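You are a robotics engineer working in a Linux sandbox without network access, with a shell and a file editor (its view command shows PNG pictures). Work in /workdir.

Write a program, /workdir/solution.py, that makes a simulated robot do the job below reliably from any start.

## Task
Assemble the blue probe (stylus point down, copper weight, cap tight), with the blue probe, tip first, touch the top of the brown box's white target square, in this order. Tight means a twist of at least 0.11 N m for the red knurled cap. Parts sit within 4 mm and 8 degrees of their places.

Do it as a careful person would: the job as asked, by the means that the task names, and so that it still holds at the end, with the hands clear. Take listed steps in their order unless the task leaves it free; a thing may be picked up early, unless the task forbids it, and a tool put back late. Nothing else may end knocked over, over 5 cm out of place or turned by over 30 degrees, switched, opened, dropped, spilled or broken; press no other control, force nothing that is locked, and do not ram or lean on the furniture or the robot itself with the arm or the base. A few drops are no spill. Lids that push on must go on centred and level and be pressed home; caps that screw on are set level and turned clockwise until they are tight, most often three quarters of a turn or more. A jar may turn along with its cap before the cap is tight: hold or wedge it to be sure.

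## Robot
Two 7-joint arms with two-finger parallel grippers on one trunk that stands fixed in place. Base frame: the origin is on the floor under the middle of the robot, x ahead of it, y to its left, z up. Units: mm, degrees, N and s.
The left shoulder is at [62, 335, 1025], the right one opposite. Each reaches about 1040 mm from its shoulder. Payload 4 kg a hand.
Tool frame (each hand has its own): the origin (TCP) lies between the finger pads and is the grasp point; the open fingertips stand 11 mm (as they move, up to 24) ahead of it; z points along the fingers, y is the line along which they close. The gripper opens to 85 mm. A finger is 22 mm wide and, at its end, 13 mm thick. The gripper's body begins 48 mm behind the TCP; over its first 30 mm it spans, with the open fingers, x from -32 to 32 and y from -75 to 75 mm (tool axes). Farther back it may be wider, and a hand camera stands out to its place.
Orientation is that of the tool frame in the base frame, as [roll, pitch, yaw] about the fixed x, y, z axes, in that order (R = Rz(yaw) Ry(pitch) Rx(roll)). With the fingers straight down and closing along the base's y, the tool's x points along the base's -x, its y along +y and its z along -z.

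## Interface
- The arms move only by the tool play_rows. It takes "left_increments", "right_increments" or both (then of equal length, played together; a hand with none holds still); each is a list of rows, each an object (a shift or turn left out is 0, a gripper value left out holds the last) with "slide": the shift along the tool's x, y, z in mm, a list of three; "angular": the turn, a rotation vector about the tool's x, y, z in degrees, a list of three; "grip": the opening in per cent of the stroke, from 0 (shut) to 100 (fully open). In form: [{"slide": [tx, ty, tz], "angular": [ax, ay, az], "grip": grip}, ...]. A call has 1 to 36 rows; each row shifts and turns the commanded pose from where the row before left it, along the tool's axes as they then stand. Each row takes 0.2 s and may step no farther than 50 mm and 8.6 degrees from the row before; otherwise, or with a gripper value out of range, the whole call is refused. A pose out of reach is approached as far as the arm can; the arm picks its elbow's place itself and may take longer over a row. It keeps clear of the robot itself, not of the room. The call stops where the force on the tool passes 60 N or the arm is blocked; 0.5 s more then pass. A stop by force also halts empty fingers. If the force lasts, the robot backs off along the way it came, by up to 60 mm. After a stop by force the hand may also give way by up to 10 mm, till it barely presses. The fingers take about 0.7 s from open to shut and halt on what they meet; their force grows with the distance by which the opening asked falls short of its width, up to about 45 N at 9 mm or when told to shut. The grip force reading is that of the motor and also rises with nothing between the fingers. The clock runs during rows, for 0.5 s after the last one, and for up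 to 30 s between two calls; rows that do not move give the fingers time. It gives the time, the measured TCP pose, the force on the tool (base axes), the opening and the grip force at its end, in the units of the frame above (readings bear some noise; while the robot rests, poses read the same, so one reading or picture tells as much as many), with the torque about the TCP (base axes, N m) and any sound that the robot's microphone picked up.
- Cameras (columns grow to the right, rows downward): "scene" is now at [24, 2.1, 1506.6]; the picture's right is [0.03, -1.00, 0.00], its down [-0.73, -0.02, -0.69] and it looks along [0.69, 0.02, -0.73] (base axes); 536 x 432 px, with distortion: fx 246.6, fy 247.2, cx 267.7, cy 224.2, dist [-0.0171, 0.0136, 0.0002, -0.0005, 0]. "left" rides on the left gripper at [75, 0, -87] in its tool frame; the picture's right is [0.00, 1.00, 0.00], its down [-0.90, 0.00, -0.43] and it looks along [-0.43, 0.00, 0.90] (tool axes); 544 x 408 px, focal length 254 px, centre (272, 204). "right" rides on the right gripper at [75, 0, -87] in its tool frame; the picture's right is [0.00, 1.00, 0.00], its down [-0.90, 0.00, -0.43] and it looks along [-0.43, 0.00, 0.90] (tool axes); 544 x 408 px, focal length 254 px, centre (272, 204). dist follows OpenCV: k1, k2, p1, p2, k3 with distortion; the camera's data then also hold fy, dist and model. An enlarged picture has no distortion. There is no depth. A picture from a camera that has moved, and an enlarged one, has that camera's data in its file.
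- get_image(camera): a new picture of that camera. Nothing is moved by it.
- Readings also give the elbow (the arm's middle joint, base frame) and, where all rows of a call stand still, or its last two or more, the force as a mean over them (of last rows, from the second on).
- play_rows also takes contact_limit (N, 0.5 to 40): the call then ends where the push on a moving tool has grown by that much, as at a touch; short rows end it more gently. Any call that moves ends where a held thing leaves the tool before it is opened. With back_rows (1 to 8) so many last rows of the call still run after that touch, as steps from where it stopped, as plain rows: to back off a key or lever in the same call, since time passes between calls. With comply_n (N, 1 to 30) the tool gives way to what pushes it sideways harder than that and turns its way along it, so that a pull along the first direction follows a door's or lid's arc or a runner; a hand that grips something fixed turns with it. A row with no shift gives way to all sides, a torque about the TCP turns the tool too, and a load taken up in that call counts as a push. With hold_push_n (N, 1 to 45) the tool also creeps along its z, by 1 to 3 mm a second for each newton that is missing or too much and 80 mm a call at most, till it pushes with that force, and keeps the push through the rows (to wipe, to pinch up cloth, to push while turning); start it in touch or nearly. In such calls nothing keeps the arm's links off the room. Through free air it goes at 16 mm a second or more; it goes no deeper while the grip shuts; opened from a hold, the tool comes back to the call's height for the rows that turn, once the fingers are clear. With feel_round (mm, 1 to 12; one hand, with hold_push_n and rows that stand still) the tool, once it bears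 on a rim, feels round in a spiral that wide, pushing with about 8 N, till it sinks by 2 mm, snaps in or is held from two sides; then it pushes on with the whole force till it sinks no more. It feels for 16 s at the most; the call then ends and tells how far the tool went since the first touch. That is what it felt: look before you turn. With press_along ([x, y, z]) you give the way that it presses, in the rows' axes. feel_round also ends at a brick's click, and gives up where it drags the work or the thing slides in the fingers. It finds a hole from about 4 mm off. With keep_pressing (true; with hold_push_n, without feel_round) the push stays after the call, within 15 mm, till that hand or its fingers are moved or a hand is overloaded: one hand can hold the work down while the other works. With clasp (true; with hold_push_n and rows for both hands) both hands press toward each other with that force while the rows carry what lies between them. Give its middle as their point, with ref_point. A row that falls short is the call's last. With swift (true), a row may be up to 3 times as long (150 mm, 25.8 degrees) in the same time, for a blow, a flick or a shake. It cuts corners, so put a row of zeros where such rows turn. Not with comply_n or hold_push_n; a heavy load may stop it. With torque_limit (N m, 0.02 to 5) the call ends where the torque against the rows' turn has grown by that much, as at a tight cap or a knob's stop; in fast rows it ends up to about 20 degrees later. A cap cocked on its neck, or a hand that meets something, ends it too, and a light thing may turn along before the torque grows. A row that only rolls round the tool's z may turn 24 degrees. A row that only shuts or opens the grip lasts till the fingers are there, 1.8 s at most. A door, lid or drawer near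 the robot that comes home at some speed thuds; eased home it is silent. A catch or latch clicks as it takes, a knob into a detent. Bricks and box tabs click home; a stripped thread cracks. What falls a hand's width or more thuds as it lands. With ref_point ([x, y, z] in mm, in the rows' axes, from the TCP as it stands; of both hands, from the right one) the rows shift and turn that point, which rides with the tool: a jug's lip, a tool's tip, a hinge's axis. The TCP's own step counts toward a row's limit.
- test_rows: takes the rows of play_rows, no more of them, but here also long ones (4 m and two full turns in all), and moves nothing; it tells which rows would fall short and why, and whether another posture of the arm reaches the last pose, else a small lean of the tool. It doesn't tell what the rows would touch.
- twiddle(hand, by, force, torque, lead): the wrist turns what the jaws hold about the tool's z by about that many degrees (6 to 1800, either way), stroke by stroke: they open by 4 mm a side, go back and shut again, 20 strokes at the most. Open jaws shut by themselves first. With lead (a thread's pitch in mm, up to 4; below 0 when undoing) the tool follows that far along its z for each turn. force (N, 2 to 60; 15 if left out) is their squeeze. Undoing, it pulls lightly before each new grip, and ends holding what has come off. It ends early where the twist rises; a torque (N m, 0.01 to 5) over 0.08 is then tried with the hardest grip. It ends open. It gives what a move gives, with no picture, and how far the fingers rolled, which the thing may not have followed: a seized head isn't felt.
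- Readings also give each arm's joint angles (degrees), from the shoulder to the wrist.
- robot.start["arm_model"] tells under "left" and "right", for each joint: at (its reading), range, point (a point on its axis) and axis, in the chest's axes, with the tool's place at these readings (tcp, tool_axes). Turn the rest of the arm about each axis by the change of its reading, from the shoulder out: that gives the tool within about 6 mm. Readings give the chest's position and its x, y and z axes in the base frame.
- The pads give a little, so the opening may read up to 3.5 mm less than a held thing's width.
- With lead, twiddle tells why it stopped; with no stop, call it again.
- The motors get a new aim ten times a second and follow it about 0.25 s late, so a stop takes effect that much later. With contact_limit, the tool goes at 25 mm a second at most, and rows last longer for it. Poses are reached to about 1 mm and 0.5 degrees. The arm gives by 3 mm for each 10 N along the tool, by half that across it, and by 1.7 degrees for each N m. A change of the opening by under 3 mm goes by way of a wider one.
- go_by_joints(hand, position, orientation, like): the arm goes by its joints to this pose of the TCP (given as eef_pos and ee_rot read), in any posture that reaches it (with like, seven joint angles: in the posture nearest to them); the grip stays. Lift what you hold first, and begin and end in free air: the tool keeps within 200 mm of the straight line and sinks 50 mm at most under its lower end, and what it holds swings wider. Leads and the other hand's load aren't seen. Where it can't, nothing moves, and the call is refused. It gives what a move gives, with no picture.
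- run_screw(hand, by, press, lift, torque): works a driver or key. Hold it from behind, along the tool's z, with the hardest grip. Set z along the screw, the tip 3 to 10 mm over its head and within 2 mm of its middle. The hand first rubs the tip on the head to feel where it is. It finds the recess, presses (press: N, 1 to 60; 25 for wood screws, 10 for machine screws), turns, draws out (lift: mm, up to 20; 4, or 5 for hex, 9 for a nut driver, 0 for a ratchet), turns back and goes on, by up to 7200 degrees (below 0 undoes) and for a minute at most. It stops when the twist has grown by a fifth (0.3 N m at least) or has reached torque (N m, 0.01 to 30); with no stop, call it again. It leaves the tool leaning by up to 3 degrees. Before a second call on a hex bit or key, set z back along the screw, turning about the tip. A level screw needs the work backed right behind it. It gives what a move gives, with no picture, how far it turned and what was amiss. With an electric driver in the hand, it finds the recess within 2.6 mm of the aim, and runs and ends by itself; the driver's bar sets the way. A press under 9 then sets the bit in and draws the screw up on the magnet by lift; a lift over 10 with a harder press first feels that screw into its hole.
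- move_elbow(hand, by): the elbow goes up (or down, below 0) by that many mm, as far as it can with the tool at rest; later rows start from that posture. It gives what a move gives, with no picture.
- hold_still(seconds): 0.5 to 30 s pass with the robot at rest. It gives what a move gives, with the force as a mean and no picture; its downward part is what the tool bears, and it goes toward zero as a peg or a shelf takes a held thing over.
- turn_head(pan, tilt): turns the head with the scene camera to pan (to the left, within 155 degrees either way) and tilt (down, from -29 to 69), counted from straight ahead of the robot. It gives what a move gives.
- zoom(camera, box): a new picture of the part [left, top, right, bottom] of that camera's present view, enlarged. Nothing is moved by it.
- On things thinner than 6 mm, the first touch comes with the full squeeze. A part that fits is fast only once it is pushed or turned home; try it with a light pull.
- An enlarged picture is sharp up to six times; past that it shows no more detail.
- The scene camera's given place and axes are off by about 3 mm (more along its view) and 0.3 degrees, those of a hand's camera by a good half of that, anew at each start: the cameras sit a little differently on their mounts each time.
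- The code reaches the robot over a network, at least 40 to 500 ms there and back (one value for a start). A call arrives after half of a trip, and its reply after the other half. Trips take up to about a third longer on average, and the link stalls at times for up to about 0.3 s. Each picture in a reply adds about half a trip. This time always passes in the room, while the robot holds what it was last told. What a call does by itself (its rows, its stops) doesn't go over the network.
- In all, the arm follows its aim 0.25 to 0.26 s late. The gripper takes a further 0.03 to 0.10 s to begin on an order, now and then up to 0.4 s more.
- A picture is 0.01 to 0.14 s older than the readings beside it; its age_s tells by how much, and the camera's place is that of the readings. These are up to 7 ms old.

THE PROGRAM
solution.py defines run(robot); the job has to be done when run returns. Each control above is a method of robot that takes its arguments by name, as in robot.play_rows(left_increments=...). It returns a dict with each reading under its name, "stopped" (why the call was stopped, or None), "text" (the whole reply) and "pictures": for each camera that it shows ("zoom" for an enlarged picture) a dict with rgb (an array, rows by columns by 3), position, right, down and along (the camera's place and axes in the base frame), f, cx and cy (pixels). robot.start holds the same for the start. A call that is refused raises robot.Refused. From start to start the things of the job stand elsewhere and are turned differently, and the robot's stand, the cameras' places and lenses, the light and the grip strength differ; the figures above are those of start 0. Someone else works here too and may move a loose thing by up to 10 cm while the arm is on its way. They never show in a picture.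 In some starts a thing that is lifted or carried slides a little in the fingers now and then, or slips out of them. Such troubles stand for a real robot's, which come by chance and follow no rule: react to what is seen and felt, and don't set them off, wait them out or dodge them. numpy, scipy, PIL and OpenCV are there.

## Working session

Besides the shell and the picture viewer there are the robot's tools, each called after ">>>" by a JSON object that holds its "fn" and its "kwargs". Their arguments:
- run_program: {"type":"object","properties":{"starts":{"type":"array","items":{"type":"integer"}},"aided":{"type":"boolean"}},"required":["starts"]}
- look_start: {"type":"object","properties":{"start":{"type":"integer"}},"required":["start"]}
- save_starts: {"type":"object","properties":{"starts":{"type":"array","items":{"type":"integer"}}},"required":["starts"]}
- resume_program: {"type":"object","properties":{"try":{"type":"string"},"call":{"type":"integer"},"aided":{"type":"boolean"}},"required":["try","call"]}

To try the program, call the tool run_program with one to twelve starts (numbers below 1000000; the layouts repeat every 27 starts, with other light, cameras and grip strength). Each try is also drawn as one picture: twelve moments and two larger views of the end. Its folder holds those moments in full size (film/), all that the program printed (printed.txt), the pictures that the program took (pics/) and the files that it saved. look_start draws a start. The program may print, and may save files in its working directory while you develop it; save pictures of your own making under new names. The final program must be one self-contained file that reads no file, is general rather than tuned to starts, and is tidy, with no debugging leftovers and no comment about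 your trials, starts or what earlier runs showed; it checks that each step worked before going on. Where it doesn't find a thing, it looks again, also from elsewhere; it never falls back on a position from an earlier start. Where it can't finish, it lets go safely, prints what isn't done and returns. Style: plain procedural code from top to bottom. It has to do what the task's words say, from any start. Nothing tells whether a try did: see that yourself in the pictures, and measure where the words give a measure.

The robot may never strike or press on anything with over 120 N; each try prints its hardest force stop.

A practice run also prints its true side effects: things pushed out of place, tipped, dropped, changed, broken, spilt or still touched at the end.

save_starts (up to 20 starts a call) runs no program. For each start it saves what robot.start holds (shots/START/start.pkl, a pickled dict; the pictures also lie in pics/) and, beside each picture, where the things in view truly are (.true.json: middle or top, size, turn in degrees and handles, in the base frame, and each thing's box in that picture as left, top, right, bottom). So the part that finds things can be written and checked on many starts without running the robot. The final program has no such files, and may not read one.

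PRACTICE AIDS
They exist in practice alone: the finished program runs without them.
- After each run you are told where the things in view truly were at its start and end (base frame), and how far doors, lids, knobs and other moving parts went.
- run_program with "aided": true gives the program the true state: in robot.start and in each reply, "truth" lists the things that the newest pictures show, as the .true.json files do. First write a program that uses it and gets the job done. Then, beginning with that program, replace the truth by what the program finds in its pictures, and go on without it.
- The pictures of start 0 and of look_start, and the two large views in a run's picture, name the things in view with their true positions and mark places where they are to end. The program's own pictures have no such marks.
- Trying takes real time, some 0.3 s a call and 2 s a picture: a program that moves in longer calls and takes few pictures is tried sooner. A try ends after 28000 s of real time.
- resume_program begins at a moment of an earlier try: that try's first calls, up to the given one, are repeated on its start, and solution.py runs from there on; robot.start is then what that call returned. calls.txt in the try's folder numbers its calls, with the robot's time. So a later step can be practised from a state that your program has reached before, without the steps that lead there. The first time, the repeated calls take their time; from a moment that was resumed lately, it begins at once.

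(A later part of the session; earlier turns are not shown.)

View /workdir/pics/a.png

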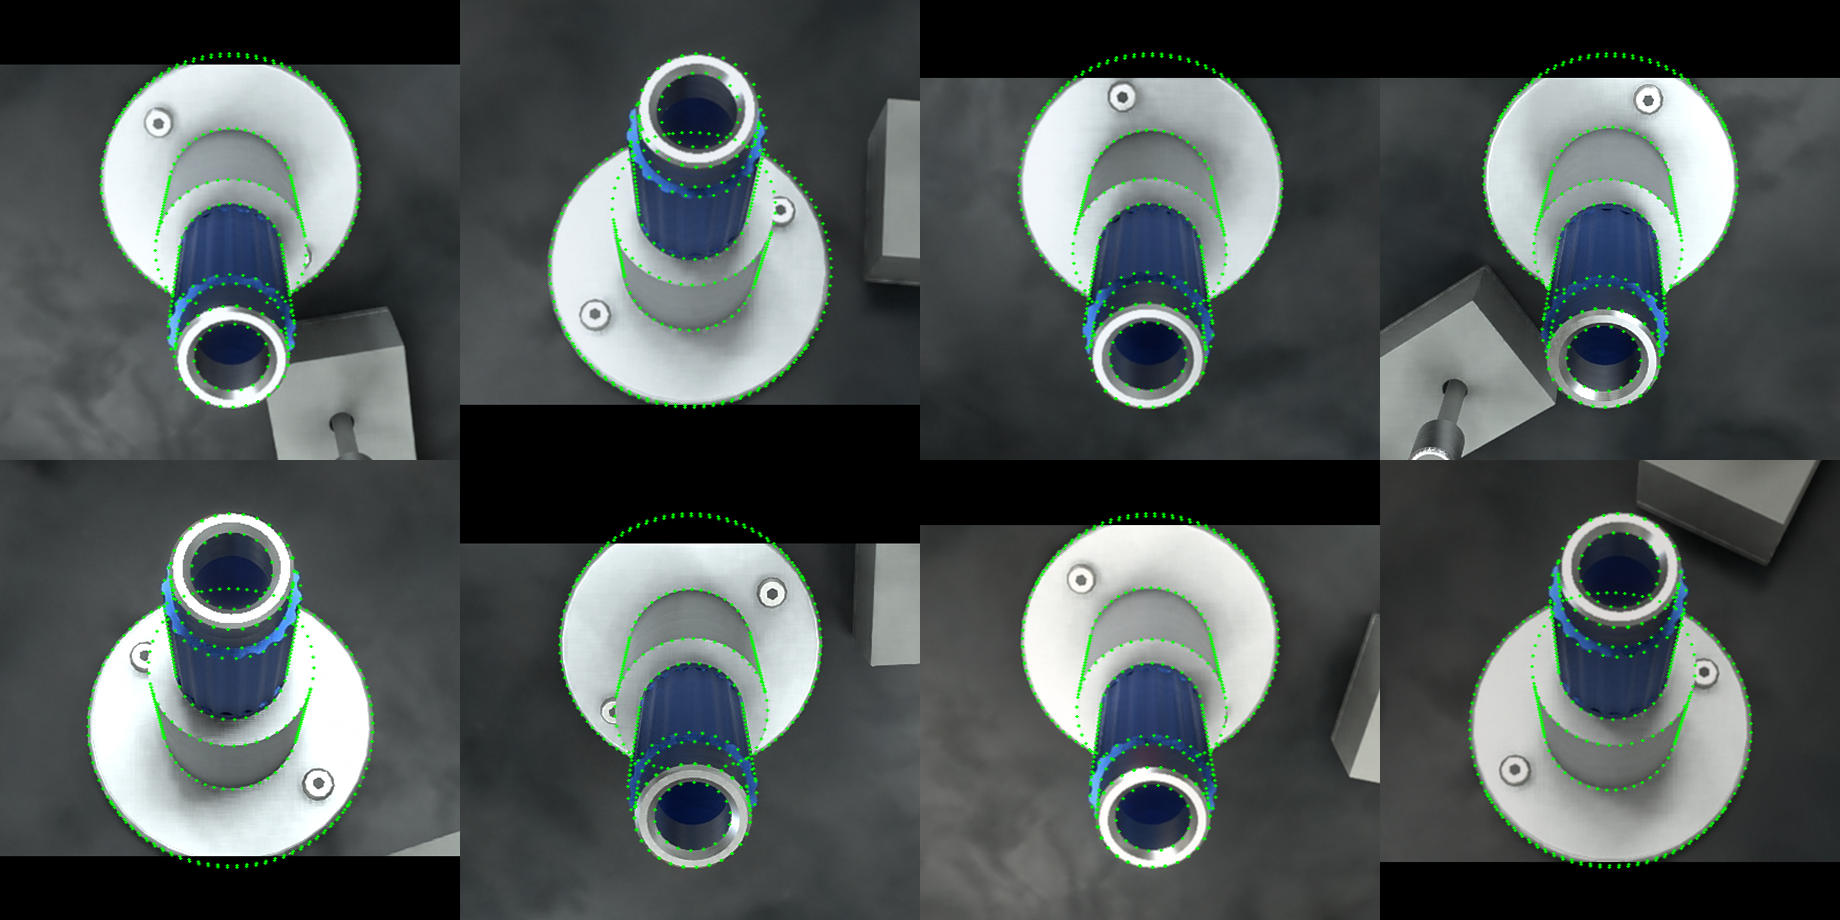

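```bash
cd /workdir && ls && wc -l src/*.py dev/*.py && cat build.sh && cat src/a_shapes.py src/b_vision.py
```

```text
build.sh
dev
pics
runs
shots
solution.py
src
start0
survey.py
  110 src/a_shapes.py
  182 src/b_vision.py
  186 src/c_motion.py
  182 src/d_look.py
  215 src/e_handle.py
  129 src/f_job.py
   14 dev/core0.py
   15 dev/grid.py
   85 dev/harness.py
   45 dev/lib0.py
   81 dev/lib1.py
   12 dev/mont.py
   15 dev/mos.py
   38 dev/shapefit.py
    7 dev/show.py
   17 dev/t1.py
   19 dev/t2.py
   17 dev/t3.py
   10 dev/t4.py
   16 dev/t5.py
   38 dev/v.py
 1433 total
#!/bin/bash
cd /workdir; cat src/?_*.py > solution.py
[ "$1" = final ] || cat dev/harness.py >> solution.py
python -c "exec(open('solution.py').read())" && wc -l solution.py
"""Assemble the blue probe and touch the white target square with its tip.

Units are mm, degrees and N. A "thing" is a dict with a shape, a place p and axes R;
the third axis of a part points to the end that is up once the probe is assembled.
"""
import cv2
import numpy as np
from scipy.spatial.transform import Rotation

UP = np.array([0.0, 0.0, 1.0])

# Shapes are made of round sections (z0, z1, r0, r1, colour), blocks (low corner, high
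# corner, colour) and further visible rings (z, r). "grain" is their finest detail.
HEAD = [(-8, 7, 6.6, 6.6, 'steel'), (7, 8, 6.6, 5.6, None)]
BARREL = [(-28, 18, 12.8, 12.8, 'blue')]
STYLUS = dict(grain=0.8, rounds=[(-62, -55, 0.5, 3, None), (-55, -8, 3, 3, 'steel')] + HEAD)
RACKED_STYLUS = dict(grain=0.8, rounds=[(-36, -8, 3, 3, 'steel')] + HEAD)
WEIGHT = dict(grain=0.8, rounds=[(-14, -13, 5.7, 6.7, None), (-13, 13, 6.7, 6.7, 'copper'), (13, 14, 6.7, 5.7, None)])
CAP = dict(grain=1.0, rounds=[(-9.5, 6.5, 15.3, 15.3, 'red'), (6.5, 9.5, 15.3, 12.7, None)])
OPEN_PROBE = dict(grain=1.2, rings=[(30, 8.8)],
                  rounds=[(-88, -84, 40, 40, None), (-84, -28, 19, 19, 'steel'),
                          (18, 29.2, 11.7, 11.7, None), (29.2, 30, 11.7, 10.9, None)] + BARREL)
CLOSED_PROBE = dict(grain=1.0,
                    rounds=[(-78, -48, 2, 3, None), (-48, -28, 7, 9, None),
                            (18.5, 34.5, 15.3, 15.3, 'red'), (34.5, 37.5, 15.3, 12.7, None)] + BARREL)
BOX = dict(grain=2.5, blocks=[((-75, -55, -60), (75, 55, 0), 'brown')])
SQUARE = dict(grain=1.0, blocks=[((-12.5, -12.5, -5), (12.5, 12.5, 0), 'white')])


# ---------------------------------------------------------------- geometry

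def unit(v):
    return v / np.maximum(np.linalg.norm(v, axis=-1, keepdims=True), 1e-9)


def turn(vector):
    return Rotation.from_rotvec(vector, degrees=True).as_matrix()


def tilted(heading, tilt):
    """Axes whose z leans from straight up toward the heading."""
    return turn(UP * heading) @ turn([0, tilt, 0])


def project(pic, points):
    d = (points - pic['position']) @ pic['axes']
    return d[..., :2] / np.maximum(d[..., 2:], 1) * pic['f'] + pic['centre']


def point_at(pic, pixels, height):
    """Where the rays through these pixels meet a level plane."""
    rays = np.insert((pixels - pic['centre']) / pic['f'], 2, 1, axis=-1) @ pic['axes'].T
    return pic['position'] + rays * (height - pic['position'][2]) / np.minimum(rays[..., 2:], -0.05)


def within(shape, points, margin=0.0):
    x, y, z = np.moveaxis(points, -1, 0)
    hit = np.zeros(z.shape, bool)
    for z0, z1, r0, r1, _ in shape.get('rounds', ()):
        radius = np.interp(z, (z0, z1), (r0, r1))
        hit |= (z > z0 - margin) & (z < z1 + margin) & (np.hypot(x, y) < radius + margin)
    for low, high, _ in shape.get('blocks', ()):
        hit |= np.all((points > np.subtract(low, margin)) & (points < np.add(high, margin)), axis=-1)
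    return hit


def outline(shape, eye):
    """Points on the edges that show from the eye, their directions, and coloured spots."""
    step, curves = 2.2 * shape['grain'], []

    def ring(z, r, *paint):
        a = np.linspace(0, 2 * np.pi, int(6.3 * r / step) + 1, endpoint=False)
        curves.append((np.c_[r * np.cos(a), r * np.sin(a), z + 0 * a], np.c_[-np.sin(a), np.cos(a), 0 * a], *paint))

    def line(a, b, *paint):
        count = int(np.linalg.norm(b - a) / step) + 1
        share = (np.arange(count)[:, None] + 0.5) / count
        curves.append((a + share * (b - a), np.tile(unit(b - a), (count, 1)), *paint))

    rims = set()
    for z, r in shape.get('rings', ()):
        ring(z, r, None, None)
    for z0, z1, r0, r1, colour in shape.get('rounds', ()):
        paint = colour, UP * (z0 + z1) / 2
        for rim in {(z0, r0), (z1, r1)} - rims:
            ring(*rim, *paint)
            rims.add(rim)
        graze = (r0 + (r1 - r0) * (eye[2] - z0) / (z1 - z0)) / max(np.hypot(*eye[:2]), 1e-6)
        if abs(graze) < 1:
            for a in np.arctan2(eye[1], eye[0]) + np.arccos(graze) * np.array([-1, 1]):
                out = np.array([np.cos(a), np.sin(a), 0])
                line(r0 * out + z0 * UP, r1 * out + z1 * UP, *paint)
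    for low, high, colour in shape.get('blocks', ()):
        corners = block_corners(low, high)
        for i, j in ((i, i + k) for i in range(8) for k in (1, 2, 4) if not i & k):
            line(corners[i], corners[j], colour, corners.mean(axis=0))

    every = np.vstack([c[0] for c in curves])
    sight = every[:, None] + unit(eye - every)[:, None] * np.geomspace(0.5, 70, 14)[:, None]
    shows = ~within(shape, sight, -0.02).any(axis=1)
    spots = {}
    for (points, _, colour, middle), seen in zip(curves, np.split(shows, np.cumsum([len(c[0]) for c in curves]))):
        if colour and seen.any():
            spots.setdefault(colour, []).extend(0.7 * points[seen][::2] + 0.3 * middle)
    return every[shows], np.vstack([c[1] for c in curves])[shows], {c: np.array(s) for c, s in spots.items()}


def block_corners(low, high):
    return np.array([[x, y, z] for x in (low[0], high[0]) for y in (low[1], high[1]) for z in (low[2], high[2])], float)


# ---------------------------------------------------------------- reading pictures

def colour_maps(rgb):
    hue, saturation, value = cv2.split(cv2.cvtColor(rgb.astype(np.float32) / 255, cv2.COLOR_RGB2HSV))

    def ramp(x, no, yes):
        return np.clip((x - no) / (yes - no), 0, 1)

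    def tint(middle, width, least):
        off = np.abs((hue - middle + 180) % 360 - 180)
        return ramp(off, width + 6, width) * ramp(saturation, least - 0.12, least) * ramp(value, 0.06, 0.12)

    grey = ramp(saturation, 0.42, 0.28)
    return dict(red=tint(354, 12, 0.35), copper=tint(21, 9, 0.35), brown=tint(32, 12, 0.3),
                blue=tint(221, 14, 0.55), steel=grey, white=grey * ramp(value, 0.5, 0.7))


def edge_tensor(rgb, blur):
    """Per pixel: the squared contrast, and its direction as a doubled angle."""
    image = cv2.GaussianBlur(np.sqrt(rgb.astype(np.float32) + 10), (0, 0), blur)
    gx, gy = (cv2.Sobel(image, cv2.CV_32F, *d, scale=blur / 8) for d in ((1, 0), (0, 1)))
    return np.dstack([(gx * gx + gy * gy).mean(axis=2), (gx * gx - gy * gy).mean(axis=2), 2 * (gx * gy).mean(axis=2)])


def sample(image, pixels):
    return cv2.remap(image, pixels.astype(np.float32), None, cv2.INTER_LINEAR)


def prepared(pic, mm_per_pixel, distance):
    """The picture at about this scale, with its edge and colour maps."""
    scale = min(1, 2 ** (round(2 * np.log2(distance / pic['f'] / mm_per_pixel)) / 2))
    if scale not in pic['maps']:
        rgb, free = (cv2.resize(pic[k], None, fx=scale, fy=scale, interpolation=cv2.INTER_AREA) for k in ('rgb', 'free'))
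        tensor = edge_tensor(rgb, 0.8) * free[..., None]
        sides = tensor / (tensor[..., :1] + 0.1 ** 2)
        pic['maps'][scale] = dict(free=free, tensor=tensor, sides=sides, colours=colour_maps(rgb))
    return dict(pic, f=pic['f'] * scale, centre=(pic['centre'] + 0.5) * scale - 0.5, **pic['maps'][scale])


def edges_in(pic, thing):
    """A thing's edge points (in its own axes), their pixels and normals, and its coloured spots."""
    p, R = thing['p'], thing['R']
    points, tangents, spots = outline(thing['shape'], (pic['position'] - p) @ R)
    pixels = project(pic, p + points @ R.T)
    along = unit(project(pic, p + (points + 0.1 * tangents) @ R.T) - pixels)
    return points, pixels, along[:, ::-1] * [1, -1], spots


def doubled(normals):
    return np.c_[normals[:, 0] ** 2 - normals[:, 1] ** 2, 2 * normals[:, 0] * normals[:, 1]]


def likeness(view, thing, places):
    """How well edges and colours agree (0 to 1) with the thing put at each of these places."""
    points, _, normals, spots = edges_in(view, thing)
    origins = ((places - view['position']) @ view['axes']).astype(np.float32)

    def pixels_of(local):
        d = origins[:, None] + (local @ thing['R'].T @ view['axes']).astype(np.float32)
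        return d[..., :2] * (np.float32(view['f']) / d[..., 2:]) + view['centre'].astype(np.float32)

    pixels = pixels_of(points)
    score = np.einsum('pnk,nk->p', sample(view['sides'], pixels)[..., 1:], doubled(normals))
    score /= np.maximum(sample(view['free'], pixels).sum(axis=1), 0.7 * len(points))
    for colour, local in spots.items():
        pixels = pixels_of(local)
        free = sample(view['free'], pixels)
        share = (sample(view['colours'][colour], pixels) * free).sum(axis=1) / (free.sum(axis=1) + 0.1)
        score *= np.minimum(1, share / 0.55)
    return score


def judge(pic, thing):
    view = prepared(pic, thing['shape']['grain'] / 2, np.linalg.norm(thing['p'] - pic['position']))
    return float(likeness(view, thing, thing['p'][None])[0])


def nearest_edges(pic, thing, reach):
    """For a thing's edge points: the edge in the picture that lies within this many mm."""
    distance = np.linalg.norm(thing['p'] - pic['position'])
    view = prepared(pic, reach / 4, distance)
    points, pixels, normals, _ = edges_in(view, thing)
    mm = distance / view['f']
    steps = np.linspace(-1, 1, 25) * max(reach / mm, 2)
    tensor = sample(view['tensor'], pixels[:, None] + steps[:, None] * normals[:, None])
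    across = np.sqrt(np.maximum(np.einsum('nsk,nk->ns', tensor[..., 1:], doubled(normals)), 0))
    peaks = (across[:, 1:-1] >= across[:, :-2]) & (across[:, 1:-1] > across[:, 2:])
    merit = peaks * across[:, 1:-1] / (across[:, 1:-1] + 0.3) * (1 - 0.7 * np.linspace(-1, 1, 25)[1:-1] ** 2)
    best, rows = merit.argmax(axis=1) + 1, np.arange(len(points))
    before, at, after = (across[rows, best + k] for k in (-1, 0, 1))
    offset = steps[best] + (steps[1] - steps[0]) * np.clip((after - before) / (4 * at - 2 * (before + after) + 1e-6), -1, 1)
    found = (pixels + offset[:, None] * normals - view['centre']) / view['f']
    return points, found, normals * distance, merit.max(axis=1) / len(points)


def adjust(arrange, spread, reaches):
    """Fit the values x so that the things in arrange(x), a list of (picture, thing), meet
    the pictures' edges. The spread tells how far each value may be from zero."""
    spread = np.array(spread, float)
    x = np.zeros(len(spread))
    for reach in reaches:
        matches = [nearest_edges(pic, thing, reach) for pic, thing in arrange(x)]

        def misses(x):
            return np.concatenate([
                (((project(pic, thing['p'] + points @ thing['R'].T) - pic['centre']) / pic['f'] - found) * normals).sum(axis=1)
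                for (pic, thing), (points, found, normals, _) in zip(arrange(x), matches)])

        miss, trust = misses(x), np.concatenate([m[3] for m in matches]) * 70 / reach ** 2
        slope = np.column_stack([(misses(x + 0.01 * e) - miss) / 0.01 for e in np.eye(len(x))])
        change = np.zeros(len(x))
        for _ in range(5):
            weighted = slope.T * trust / (1 + ((miss + slope @ change) / (reach / 3)) ** 2)
            change = -np.linalg.solve(weighted @ slope + np.diag(spread ** -2), weighted @ miss + x / spread ** 2)
        x += change
    return x


def refine(thing, pics, spread, reaches=(3, 3, 2, 1.5, 1), axes=np.eye(3)):
    """The thing fitted to the pictures. The spread bounds its shifts and turns along the axes."""
    def moved(x):
        return dict(thing, p=thing['p'] + axes @ x[:3], R=turn(axes @ x[3:]) @ thing['R'])

    reaches = np.array(reaches) * thing['shape']['grain']
    best = moved(adjust(lambda x: [(pic, moved(x)) for pic in pics], spread, reaches))
    return dict(best, score=min(judge(pic, best) for pic in pics))


def search(pic, rests, keep=5):
    """The best matches in a picture for a thing that rests in one of the given ways."""
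    guesses = []
    for rest in rests:
        shape, height = rest['shape'], rest['p'][2]
        view = prepared(pic, shape['grain'] * 1.3, np.linalg.norm(point_at(pic, middle_of(pic), height) - pic['position']))
        pixels = seeds(view, shape)
        cells = (pixels * 5 / view['f']).astype(int) @ [1, 1000]
        for cell in np.unique(cells):
            places = point_at(view, pixels[cells == cell], height)
            score = likeness(view, dict(rest, p=places.mean(axis=0)), places)
            guesses.append(dict(rest, p=places[score.argmax()], score=score.max()))
    guesses.sort(key=lambda g: -g['score'])
    fits = [refine(g, [pic], g['spread']) for g in guesses[:keep]]
    return sorted(fits, key=lambda g: -g['score'])


def middle_of(pic):
    return np.array(pic['rgb'].shape[1::-1]) / 2


def seeds(view, shape):
    """Pixels at which it is worth trying the shape: its colour, with edges near by."""
    colour = [part[-1] for part in shape.get('rounds', shape.get('blocks')) if part[-1]][-1]
    likely = cv2.blur(view['colours'][colour], (5, 5)) > 0.3
    if colour == 'steel':
        likely &= cv2.blur(view['sides'][..., 0], (15, 15)) > 0.25
    return np.argwhere(likely[::2, ::2])[:, ::-1] * 2.0


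def ways_to_rest(name, table):
    """The ways in which a thing may stand or lie, the likeliest kind first."""
    def rests(shape, heights, headings, tilt, sway):
        return [dict(shape=shape, p=UP * (table + h), R=tilted(a, tilt), spread=(9, 9, 0.5, sway, sway, 15))
                for h in heights for a in headings]

    def lying(shape, radius, headings, tilt=90):
        return rests(shape, [radius, radius + 30, radius + 60], headings, tilt, 4)

    if name == 'stylus':
        return [rests(RACKED_STYLUS, [66], [0], 0, 4), lying(STYLUS, 8, range(0, 360, 6), 83)]
    if name == 'weight':
        return [rests(WEIGHT, [44, 14], [0], 0, 1) + lying(WEIGHT, 7, range(0, 180, 15))]
    if name == 'cap':
        return [rests(CAP, [9.5, 39.5, 69.5], [0], 0, 1)]
    if name == 'stand':
        return [rests(OPEN_PROBE, [88], [0], 0, 0.1)]
    if name == 'probe':
        return [lying(CLOSED_PROBE, 14, range(0, 360, 6), 85)]
    if name == 'box':
        return [rests(BOX, [60], range(0, 180, 5), 0, 0.1)]
    return [rests(SQUARE, [66], range(0, 90, 10), 0, 8)]
```

```bash
cd /workdir && cat src/c_motion.py src/d_look.py
```

```text
# ---------------------------------------------------------------- moving the arms

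SIDE = dict(left=1, right=-1)
READINGS = {}           # the newest readings
AIM = {}                # per hand: the commanded pose, from which rows count
HELD = {}               # per hand: the thing in its fingers, in tool axes
WORLD = {}              # the things as last seen, and the table's height


class Setback(Exception):
    """A step did not work out."""


def frame(heading, tilt):
    """Tool axes: the camera toward the heading, the fingers raised toward it from straight down."""
    return tilted(heading, -tilt) @ np.diag([1.0, -1.0, -1.0])


def tool_pose(hand):
    return (np.array(READINGS[hand + '_eef_pos'], float),
            Rotation.from_euler('xyz', READINGS[hand + '_ee_rot'], degrees=True).as_matrix())


def gap(hand):
    return READINGS[hand + '_finger_gap']


def other(hand):
    return 'left' if hand == 'right' else 'right'


def finger_reach(opening):
    return 23.5 - 12.5 * (max(opening, 0) / 85) ** 2.3


def hand_blocks(opening):
    """The hand as blocks in tool axes: both fingers with their links, then the body."""
    y = opening / 2
    finger = [((-11, y, -15), (11, y + 13, finger_reach(opening))),
              ((-18, y, -80), (18, y + 30, -15)), ((-14, 40, -95), (14, 75, -35))]
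    mirrored = [((a[0], -b[1], a[2]), (b[0], -a[1], b[2])) for a, b in finger]
    return finger + mirrored + [((-20, -42, -105), (20, 42, -48)), ((-55, -18, -122), (100, 20, -85)),
                                ((-44, -44, -350), (44, 44, -105)), ((35, -45, -168), (78, 45, -140))]


def from_shoulder(hand, p, R):
    """The way from the shoulder to the wrist."""
    return p - 310 * R[:, 2] - [62, 335 * SIDE[hand], 1025]


def posture(hand, p, R):
    """How strained the arm is at a pose, and its joint angles there with the elbow up."""
    upper, fore, side = 420, 314, SIDE[hand]
    way = from_shoulder(hand, p, R)
    span = np.linalg.norm(way)
    if not 255 < span < 728:
        return np.inf, None
    bearing = np.degrees(np.arctan2(way[1], way[0]))
    shoulder = 90 - np.degrees(np.arcsin(way[2] / span) + np.arccos((upper ** 2 + span ** 2 - fore ** 2) / (2 * upper * span)))
    elbow = 180 - np.degrees(np.arccos((upper ** 2 + fore ** 2 - span ** 2) / (2 * upper * fore)))
    wrist = tilted(bearing, shoulder + elbow).T @ R @ np.diag([-1, -1, 1])
    roll, bend, spin = np.degrees([np.arctan2(wrist[1, 2], wrist[0, 2]), np.arccos(np.clip(wrist[2, 2], -1, 1)),
                                   np.arctan2(wrist[2, 1], -wrist[2, 0])])
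    if abs(roll) > 90:
        roll, bend, spin = roll % 360 - 180, -bend, spin % 360 - 180
    strain = ((max(span - 660, 0) / 35) ** 2 + (max(380 - span, 0) / 60) ** 2 + (max(-side * bearing - 30, 0) / 25) ** 2
              + (roll / 70) ** 2 + (bend / 105) ** 12 + (max(25 - abs(bend), 0) / 15) ** 2 + (spin / 130) ** 6)
    return strain, [-side * bearing, shoulder, 0, elbow, side * roll, bend, side * spin]


def eased(hand, p, R, pivot):
    """The pose, leant about the pivot just as far as it takes to be well within reach."""
    axis = unit(np.cross(from_shoulder(hand, p, R), UP))
    for angle in range(0, 61, 3):
        lean = turn(axis * angle)
        pose = pivot + lean @ (p - pivot), lean @ R
        if np.linalg.norm(from_shoulder(hand, *pose)) < 695:
            break
    return pose


def rows_to(hand, p, R, step):
    p0, R0 = AIM[hand]
    swing = Rotation.from_matrix(R0.T @ R).as_rotvec(degrees=True)
    count = int(max(np.linalg.norm(p - p0) / step, np.linalg.norm(swing) / 6)) + 1
    return [dict(slide=((p - p0) @ R0 @ turn(swing * i / count) / count).tolist(), angular=(swing / count).tolist())
            for i in range(count)]


def play(robot, hand, rows, **options):
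    READINGS.update(robot.play_rows(**{hand + '_increments': rows}, **options))
    return READINGS['stopped']


def slide(robot, hand, p, R=None, step=30, **options):
    """A straight move. Returns True if the tool got there, False if it was stopped."""
    p0, R0 = AIM[hand]
    R = R0 if R is None else R
    rows = rows_to(hand, p, R, step)
    for first in range(0, len(rows), 36):
        if play(robot, hand, rows[first:first + 36], **options) or 'out of reach' in READINGS['text']:
            here, axes = tool_pose(hand)
            way = unit(p - p0)
            on_line = p0 + way * ((here - p0) @ way)
            AIM[hand] = (on_line if np.linalg.norm(on_line - here) < 4 else here), (R if np.allclose(R, R0) else axes)
            return False
    AIM[hand] = p, R
    return True


def shift(robot, hand, by, **options):
    return slide(robot, hand, AIM[hand][0] + by, **options)


def grip(robot, hand, opening):
    play(robot, hand, [dict(grip=min(opening / 0.85, 100))])


def wait(robot):
    READINGS.update(robot.hold_still(seconds=0.5))


def jump(robot, hand, p, R):
    like = posture(hand, p, R)[1]
    if like is None:
        raise Setback(f'the {hand} hand cannot reach there')
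    READINGS.update(robot.go_by_joints(hand=hand, position=p.tolist(), like=[float(a) for a in like],
                                       orientation=Rotation.from_matrix(R).as_euler('xyz', degrees=True).tolist()))
    AIM[hand] = tool_pose(hand) if READINGS['stopped'] else (p, R)
    if READINGS['stopped']:
        raise Setback(f'the {hand} arm was stopped: {READINGS["stopped"]}')


def clear_height(hand):
    """The tool's height from which on the hand and its load pass over everything."""
    load = HELD[hand]['shape']['rounds'][0][0] if hand in HELD else 0
    return WORLD['table'] + 175 - load


def above(hand, p, R, height):
    over = np.array([p[0], p[1], max(p[2], height)])
    return eased(hand, over, R, over)


def glide(robot, hand, p, R, **options):
    if np.allclose(AIM[hand][0], p) and np.allclose(AIM[hand][1], R):
        return
    if not slide(robot, hand, p, R, **options):
        raise Setback(f'the {hand} hand was stopped: {READINGS["stopped"] or "out of reach"}')


def rise(robot, hand, extra=0):
    if AIM[hand][0][2] < clear_height(hand) + extra - 1:
        glide(robot, hand, *above(hand, *AIM[hand], clear_height(hand) + extra))


def go_over(robot, hand, p, R):
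    """Up, across, and down to the clear height above a pose."""
    rise(robot, hand)
    goal = above(hand, p, R, clear_height(hand))
    like = posture(hand, *goal)[1]
    rows = rows_to(hand, *goal, 30)
    if (like is None or len(rows) > 36 or np.abs(np.subtract(like, READINGS[hand + '_joint angles'])).max() > 110
            or 'would fall short' in robot.test_rows(**{hand + '_increments': rows})['text']):
        rise(robot, hand, 60)
        jump(robot, hand, *above(hand, p, R, clear_height(hand) + 60))
    glide(robot, hand, *goal)


def park(robot, hand):
    """High up at the side, out of the head camera's way."""
    p = np.array([274, 588 * SIDE[hand], 1150.0])
    if np.linalg.norm(AIM[hand][0] - p) > 5:
        rise(robot, hand, 60)
        jump(robot, hand, p, frame(50 * SIDE[hand], 0))


def settle(robot, hand, p):
    """Trim the tool's place till it stands over p."""
    for _ in range(4):
        miss = (p - tool_pose(hand)[0]) * [1, 1, 0]
        if np.linalg.norm(miss) < 0.7:
            return
        shift(robot, hand, 0.7 * miss)


# ---------------------------------------------------------------- looking

CAMERAS = {}            # per camera: its wide view (for a hand: in tool axes) and its mounting error
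SURE = 0.45             # the likeness from which on a thing counts as seen


def camera_data(picture):
    return dict(rgb=picture['rgb'], f=picture['f'], centre=np.array([picture['cx'], picture['cy']]) - 0.5,
                position=np.array(picture['position'], float),
                axes=np.column_stack([picture['right'], picture['down'], picture['along']]))


def corrected(pic, error):
    return dict(pic, position=pic['position'] + pic['axes'] @ error[:3], axes=pic['axes'] @ turn(error[3:]))


def begin(robot):
    for store in (READINGS, AIM, HELD, WORLD, CAMERAS):
        store.clear()
    READINGS.update(robot.start)
    WORLD['table'] = 800.0
    for camera, picture in robot.start['pictures'].items():
        CAMERAS[camera] = dict(camera_data(picture), error=np.zeros(6))
    for hand in SIDE:
        p, R = AIM[hand] = tool_pose(hand)
        CAMERAS[hand].update(position=(CAMERAS[hand]['position'] - p) @ R, axes=R.T @ CAMERAS[hand]['axes'])


def blank_out(pic, pixels):
    hull = cv2.convexHull(np.clip(pixels, -9000, 9000).astype(np.int32))
    cv2.fillConvexPoly(pic['free'], hull, 0)
    cv2.polylines(pic['free'], [hull], True, 0, 9)


def photograph(robot, camera, point, width, hide_hand=True):
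    """An enlarged picture that spans this many mm round a point."""
    view = CAMERAS[camera]
    size = 2 * middle_of(view)
    if camera in SIDE:
        wait(robot)
        p, R = tool_pose(camera)
        view = dict(view, position=p + R @ view['position'], axes=R @ view['axes'])
    elif np.any(np.abs(project(view, point) / size - 0.5) > 0.4):
        x, y, z = point - view['position']
        robot.turn_head(pan=float(np.degrees(np.arctan2(y, x))), tilt=float(min(np.degrees(np.arctan2(-z, np.hypot(x, y))), 68)))
        view.update(camera_data(robot.get_image(camera=camera)['pictures'][camera]))
    span = size * np.clip(width * view['f'] / np.linalg.norm(point - view['position']) / size[0], 1 / 6, 1)
    corner = np.clip(project(view, point) - span / 2, 0, size - span)
    reply = robot.zoom(camera=camera, box=[int(round(v)) for v in (*corner, *(corner + span))])
    pic = corrected(camera_data(reply['pictures']['zoom']), view['error'])
    pic.update(maps={}, free=np.ones(pic['rgb'].shape[:2], np.float32))
    if camera in SIDE and hide_hand:
        for block in hand_blocks(gap(camera))[:7]:
            blank_out(pic, project(pic, p + block_corners(*block) @ R.T))
    return pic


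def view_pose(hand, point, spin, tilt=0):
    """A pose from which the hand's camera sees the point; spins give views from different sides."""
    x, y, _ = from_shoulder(hand, point, np.eye(3))
    R = frame(np.degrees(np.arctan2(y, x)), tilt) @ turn(UP * spin)
    p, R = eased(hand, point - R[:, 2] * max(clear_height(hand) - point[2], 70), R, point)
    return p - R[:, 2] * max(clear_height(hand) - p[2], 0) / -R[2, 2], R


def nearer_hand(point):
    return min(SIDE, key=lambda hand: posture(hand, *view_pose(hand, point, 0))[0] - 1e-3 * SIDE[hand] * point[1])


def look_from_above(robot, hand, point, width, spin=0, tilt=0):
    park(robot, other(hand))
    if gap(hand) < 80:
        rise(robot, hand)
        grip(robot, hand, 85)
    go_over(robot, hand, *view_pose(hand, point, spin, tilt))
    return photograph(robot, hand, point, width)


def survey(robot, point):
    for hand in SIDE:
        park(robot, hand)
    WORLD['survey'] = photograph(robot, 'scene', point, 540)
    return WORLD['survey']


def round_about(point, radius, count):
    return [point + turn(UP * 360 * i / count) @ [radius, 0, 0] for i in range(count)]


def pictures_near(robot, point, by_hand):
    """Pictures to search in: first of the point itself, then from elsewhere and further out."""
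    point = np.array([point[0], point[1], WORLD['table'] + 30])
    yield survey(robot, point)
    if by_hand:
        yield look_from_above(robot, nearer_hand(point), point + 90 * UP, 330)
    for place in round_about(point, 300, 8):
        yield survey(robot, place)
    if by_hand:
        for place in round_about(WORLD['stand']['p'], 150, 6):
            yield look_from_above(robot, nearer_hand(place), place + 30 * UP, 330)


def matches_in(pic, name):
    """What looks like the named thing in a picture, the best first."""
    for rests in ways_to_rest(name, WORLD['table']):
        for thing in search(pic, rests):
            if thing['score'] > SURE and in_place(name, thing):
                yield thing


def in_place(name, thing):
    """The square has to lie on the box, and the rest within the arms' field of work."""
    if name == 'square':
        return within(BOX, (thing['p'] - 10 * UP - WORLD['box']['p']) @ WORLD['box']['R'], 8)
    return name == 'stand' or np.linalg.norm(thing['p'] - WORLD['stand']['p']) < 450


def spot(robot, name, point):
    """Find a large thing with the head camera."""
    for pic in pictures_near(robot, point, False):
        thing = refine(WORLD[name], [pic], WORLD[name]['spread']) if name in WORLD else None
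        if thing is None or thing['score'] < 0.6:
            thing = next(matches_in(pic, name), None)
        if thing:
            WORLD[name] = thing
            return thing
    raise Setback(f'the {name} is nowhere to be seen')


def inspect(robot, name, point):
    """The exact pose of a thing near this point, from two sides, or None if it isn't there."""
    hand = nearer_hand(point)
    first = look_from_above(robot, hand, point, 220, -45)
    guess = next(matches_in(first, name), None)
    if guess is None:
        return None
    second = look_from_above(robot, hand, guess['p'], 130, 45)
    sight = guess['p'] - first['position']
    starts = [dict(guess, p=guess['p'] + sight * lower / -sight[2]) for lower in (0, -5, 5, -30, 30)]
    thing = max((refine(s, [first, second], (5, 5, 2) + guess['spread'][3:]) for s in starts), key=lambda t: t['score'])
    return thing if thing['score'] > SURE * 0.8 else None


def locate(robot, name):
    """Search for a small thing and measure where it is."""
    for pic in pictures_near(robot, WORLD.get(name, WORLD['stand'])['p'], True):
        tried = []
        for guess in matches_in(pic, name):
            pixel = project(pic, guess['p'])
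            if all(np.linalg.norm(pixel - t) > 30 for t in tried):
                tried.append(pixel)
                thing = inspect(robot, name, guess['p'])
                if thing:
                    WORLD[name] = thing
                    return thing
    raise Setback(f'the {name} is nowhere to be seen')


def calibrate(robot):
    """Measure the probe in its stand with both hands, and with that how the cameras sit."""
    scene = CAMERAS['scene']
    guess = spot(robot, 'stand', point_at(scene, middle_of(scene), WORLD['table']))
    shots = [(hand, look_from_above(robot, hand, guess['p'], 130, spin, tilt))
             for hand in SIDE for spin, tilt in ((-75, 0), (0, 40), (75, 0))]
    rough = [refine(guess, [pic], (9, 9, 1, 0.1, 0.1, 0.1), (8, 8, 5, 3, 2)) for _, pic in shots]
    start = np.median([t['p'] for t in rough], axis=0)

    def arrange(x):
        errors = dict(zip(SIDE, (x[3:9], x[9:])))
        return [(corrected(pic, errors[hand]), dict(guess, p=start + x[:3])) for hand, pic in shots]

    x = adjust(arrange, (9, 9, 1.5) + (2, 2, 2, 0.2, 0.2, 0.2) * 2, (6, 4, 3, 2, 1.5, 1, 1))
    if np.median([judge(*pair) for pair in arrange(x)]) < SURE:
        del WORLD['stand']
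        raise Setback('the probe does not show clearly to the hands')
    stand = WORLD['stand'] = dict(guess, p=start + x[:3])
    WORLD['table'] = stand['p'][2] - 88
    CAMERAS['left']['error'] += x[3:9]
    CAMERAS['right']['error'] += x[9:]
    scene['error'][:3] += (stand['p'] - guess['p']) @ scene['axes']
```

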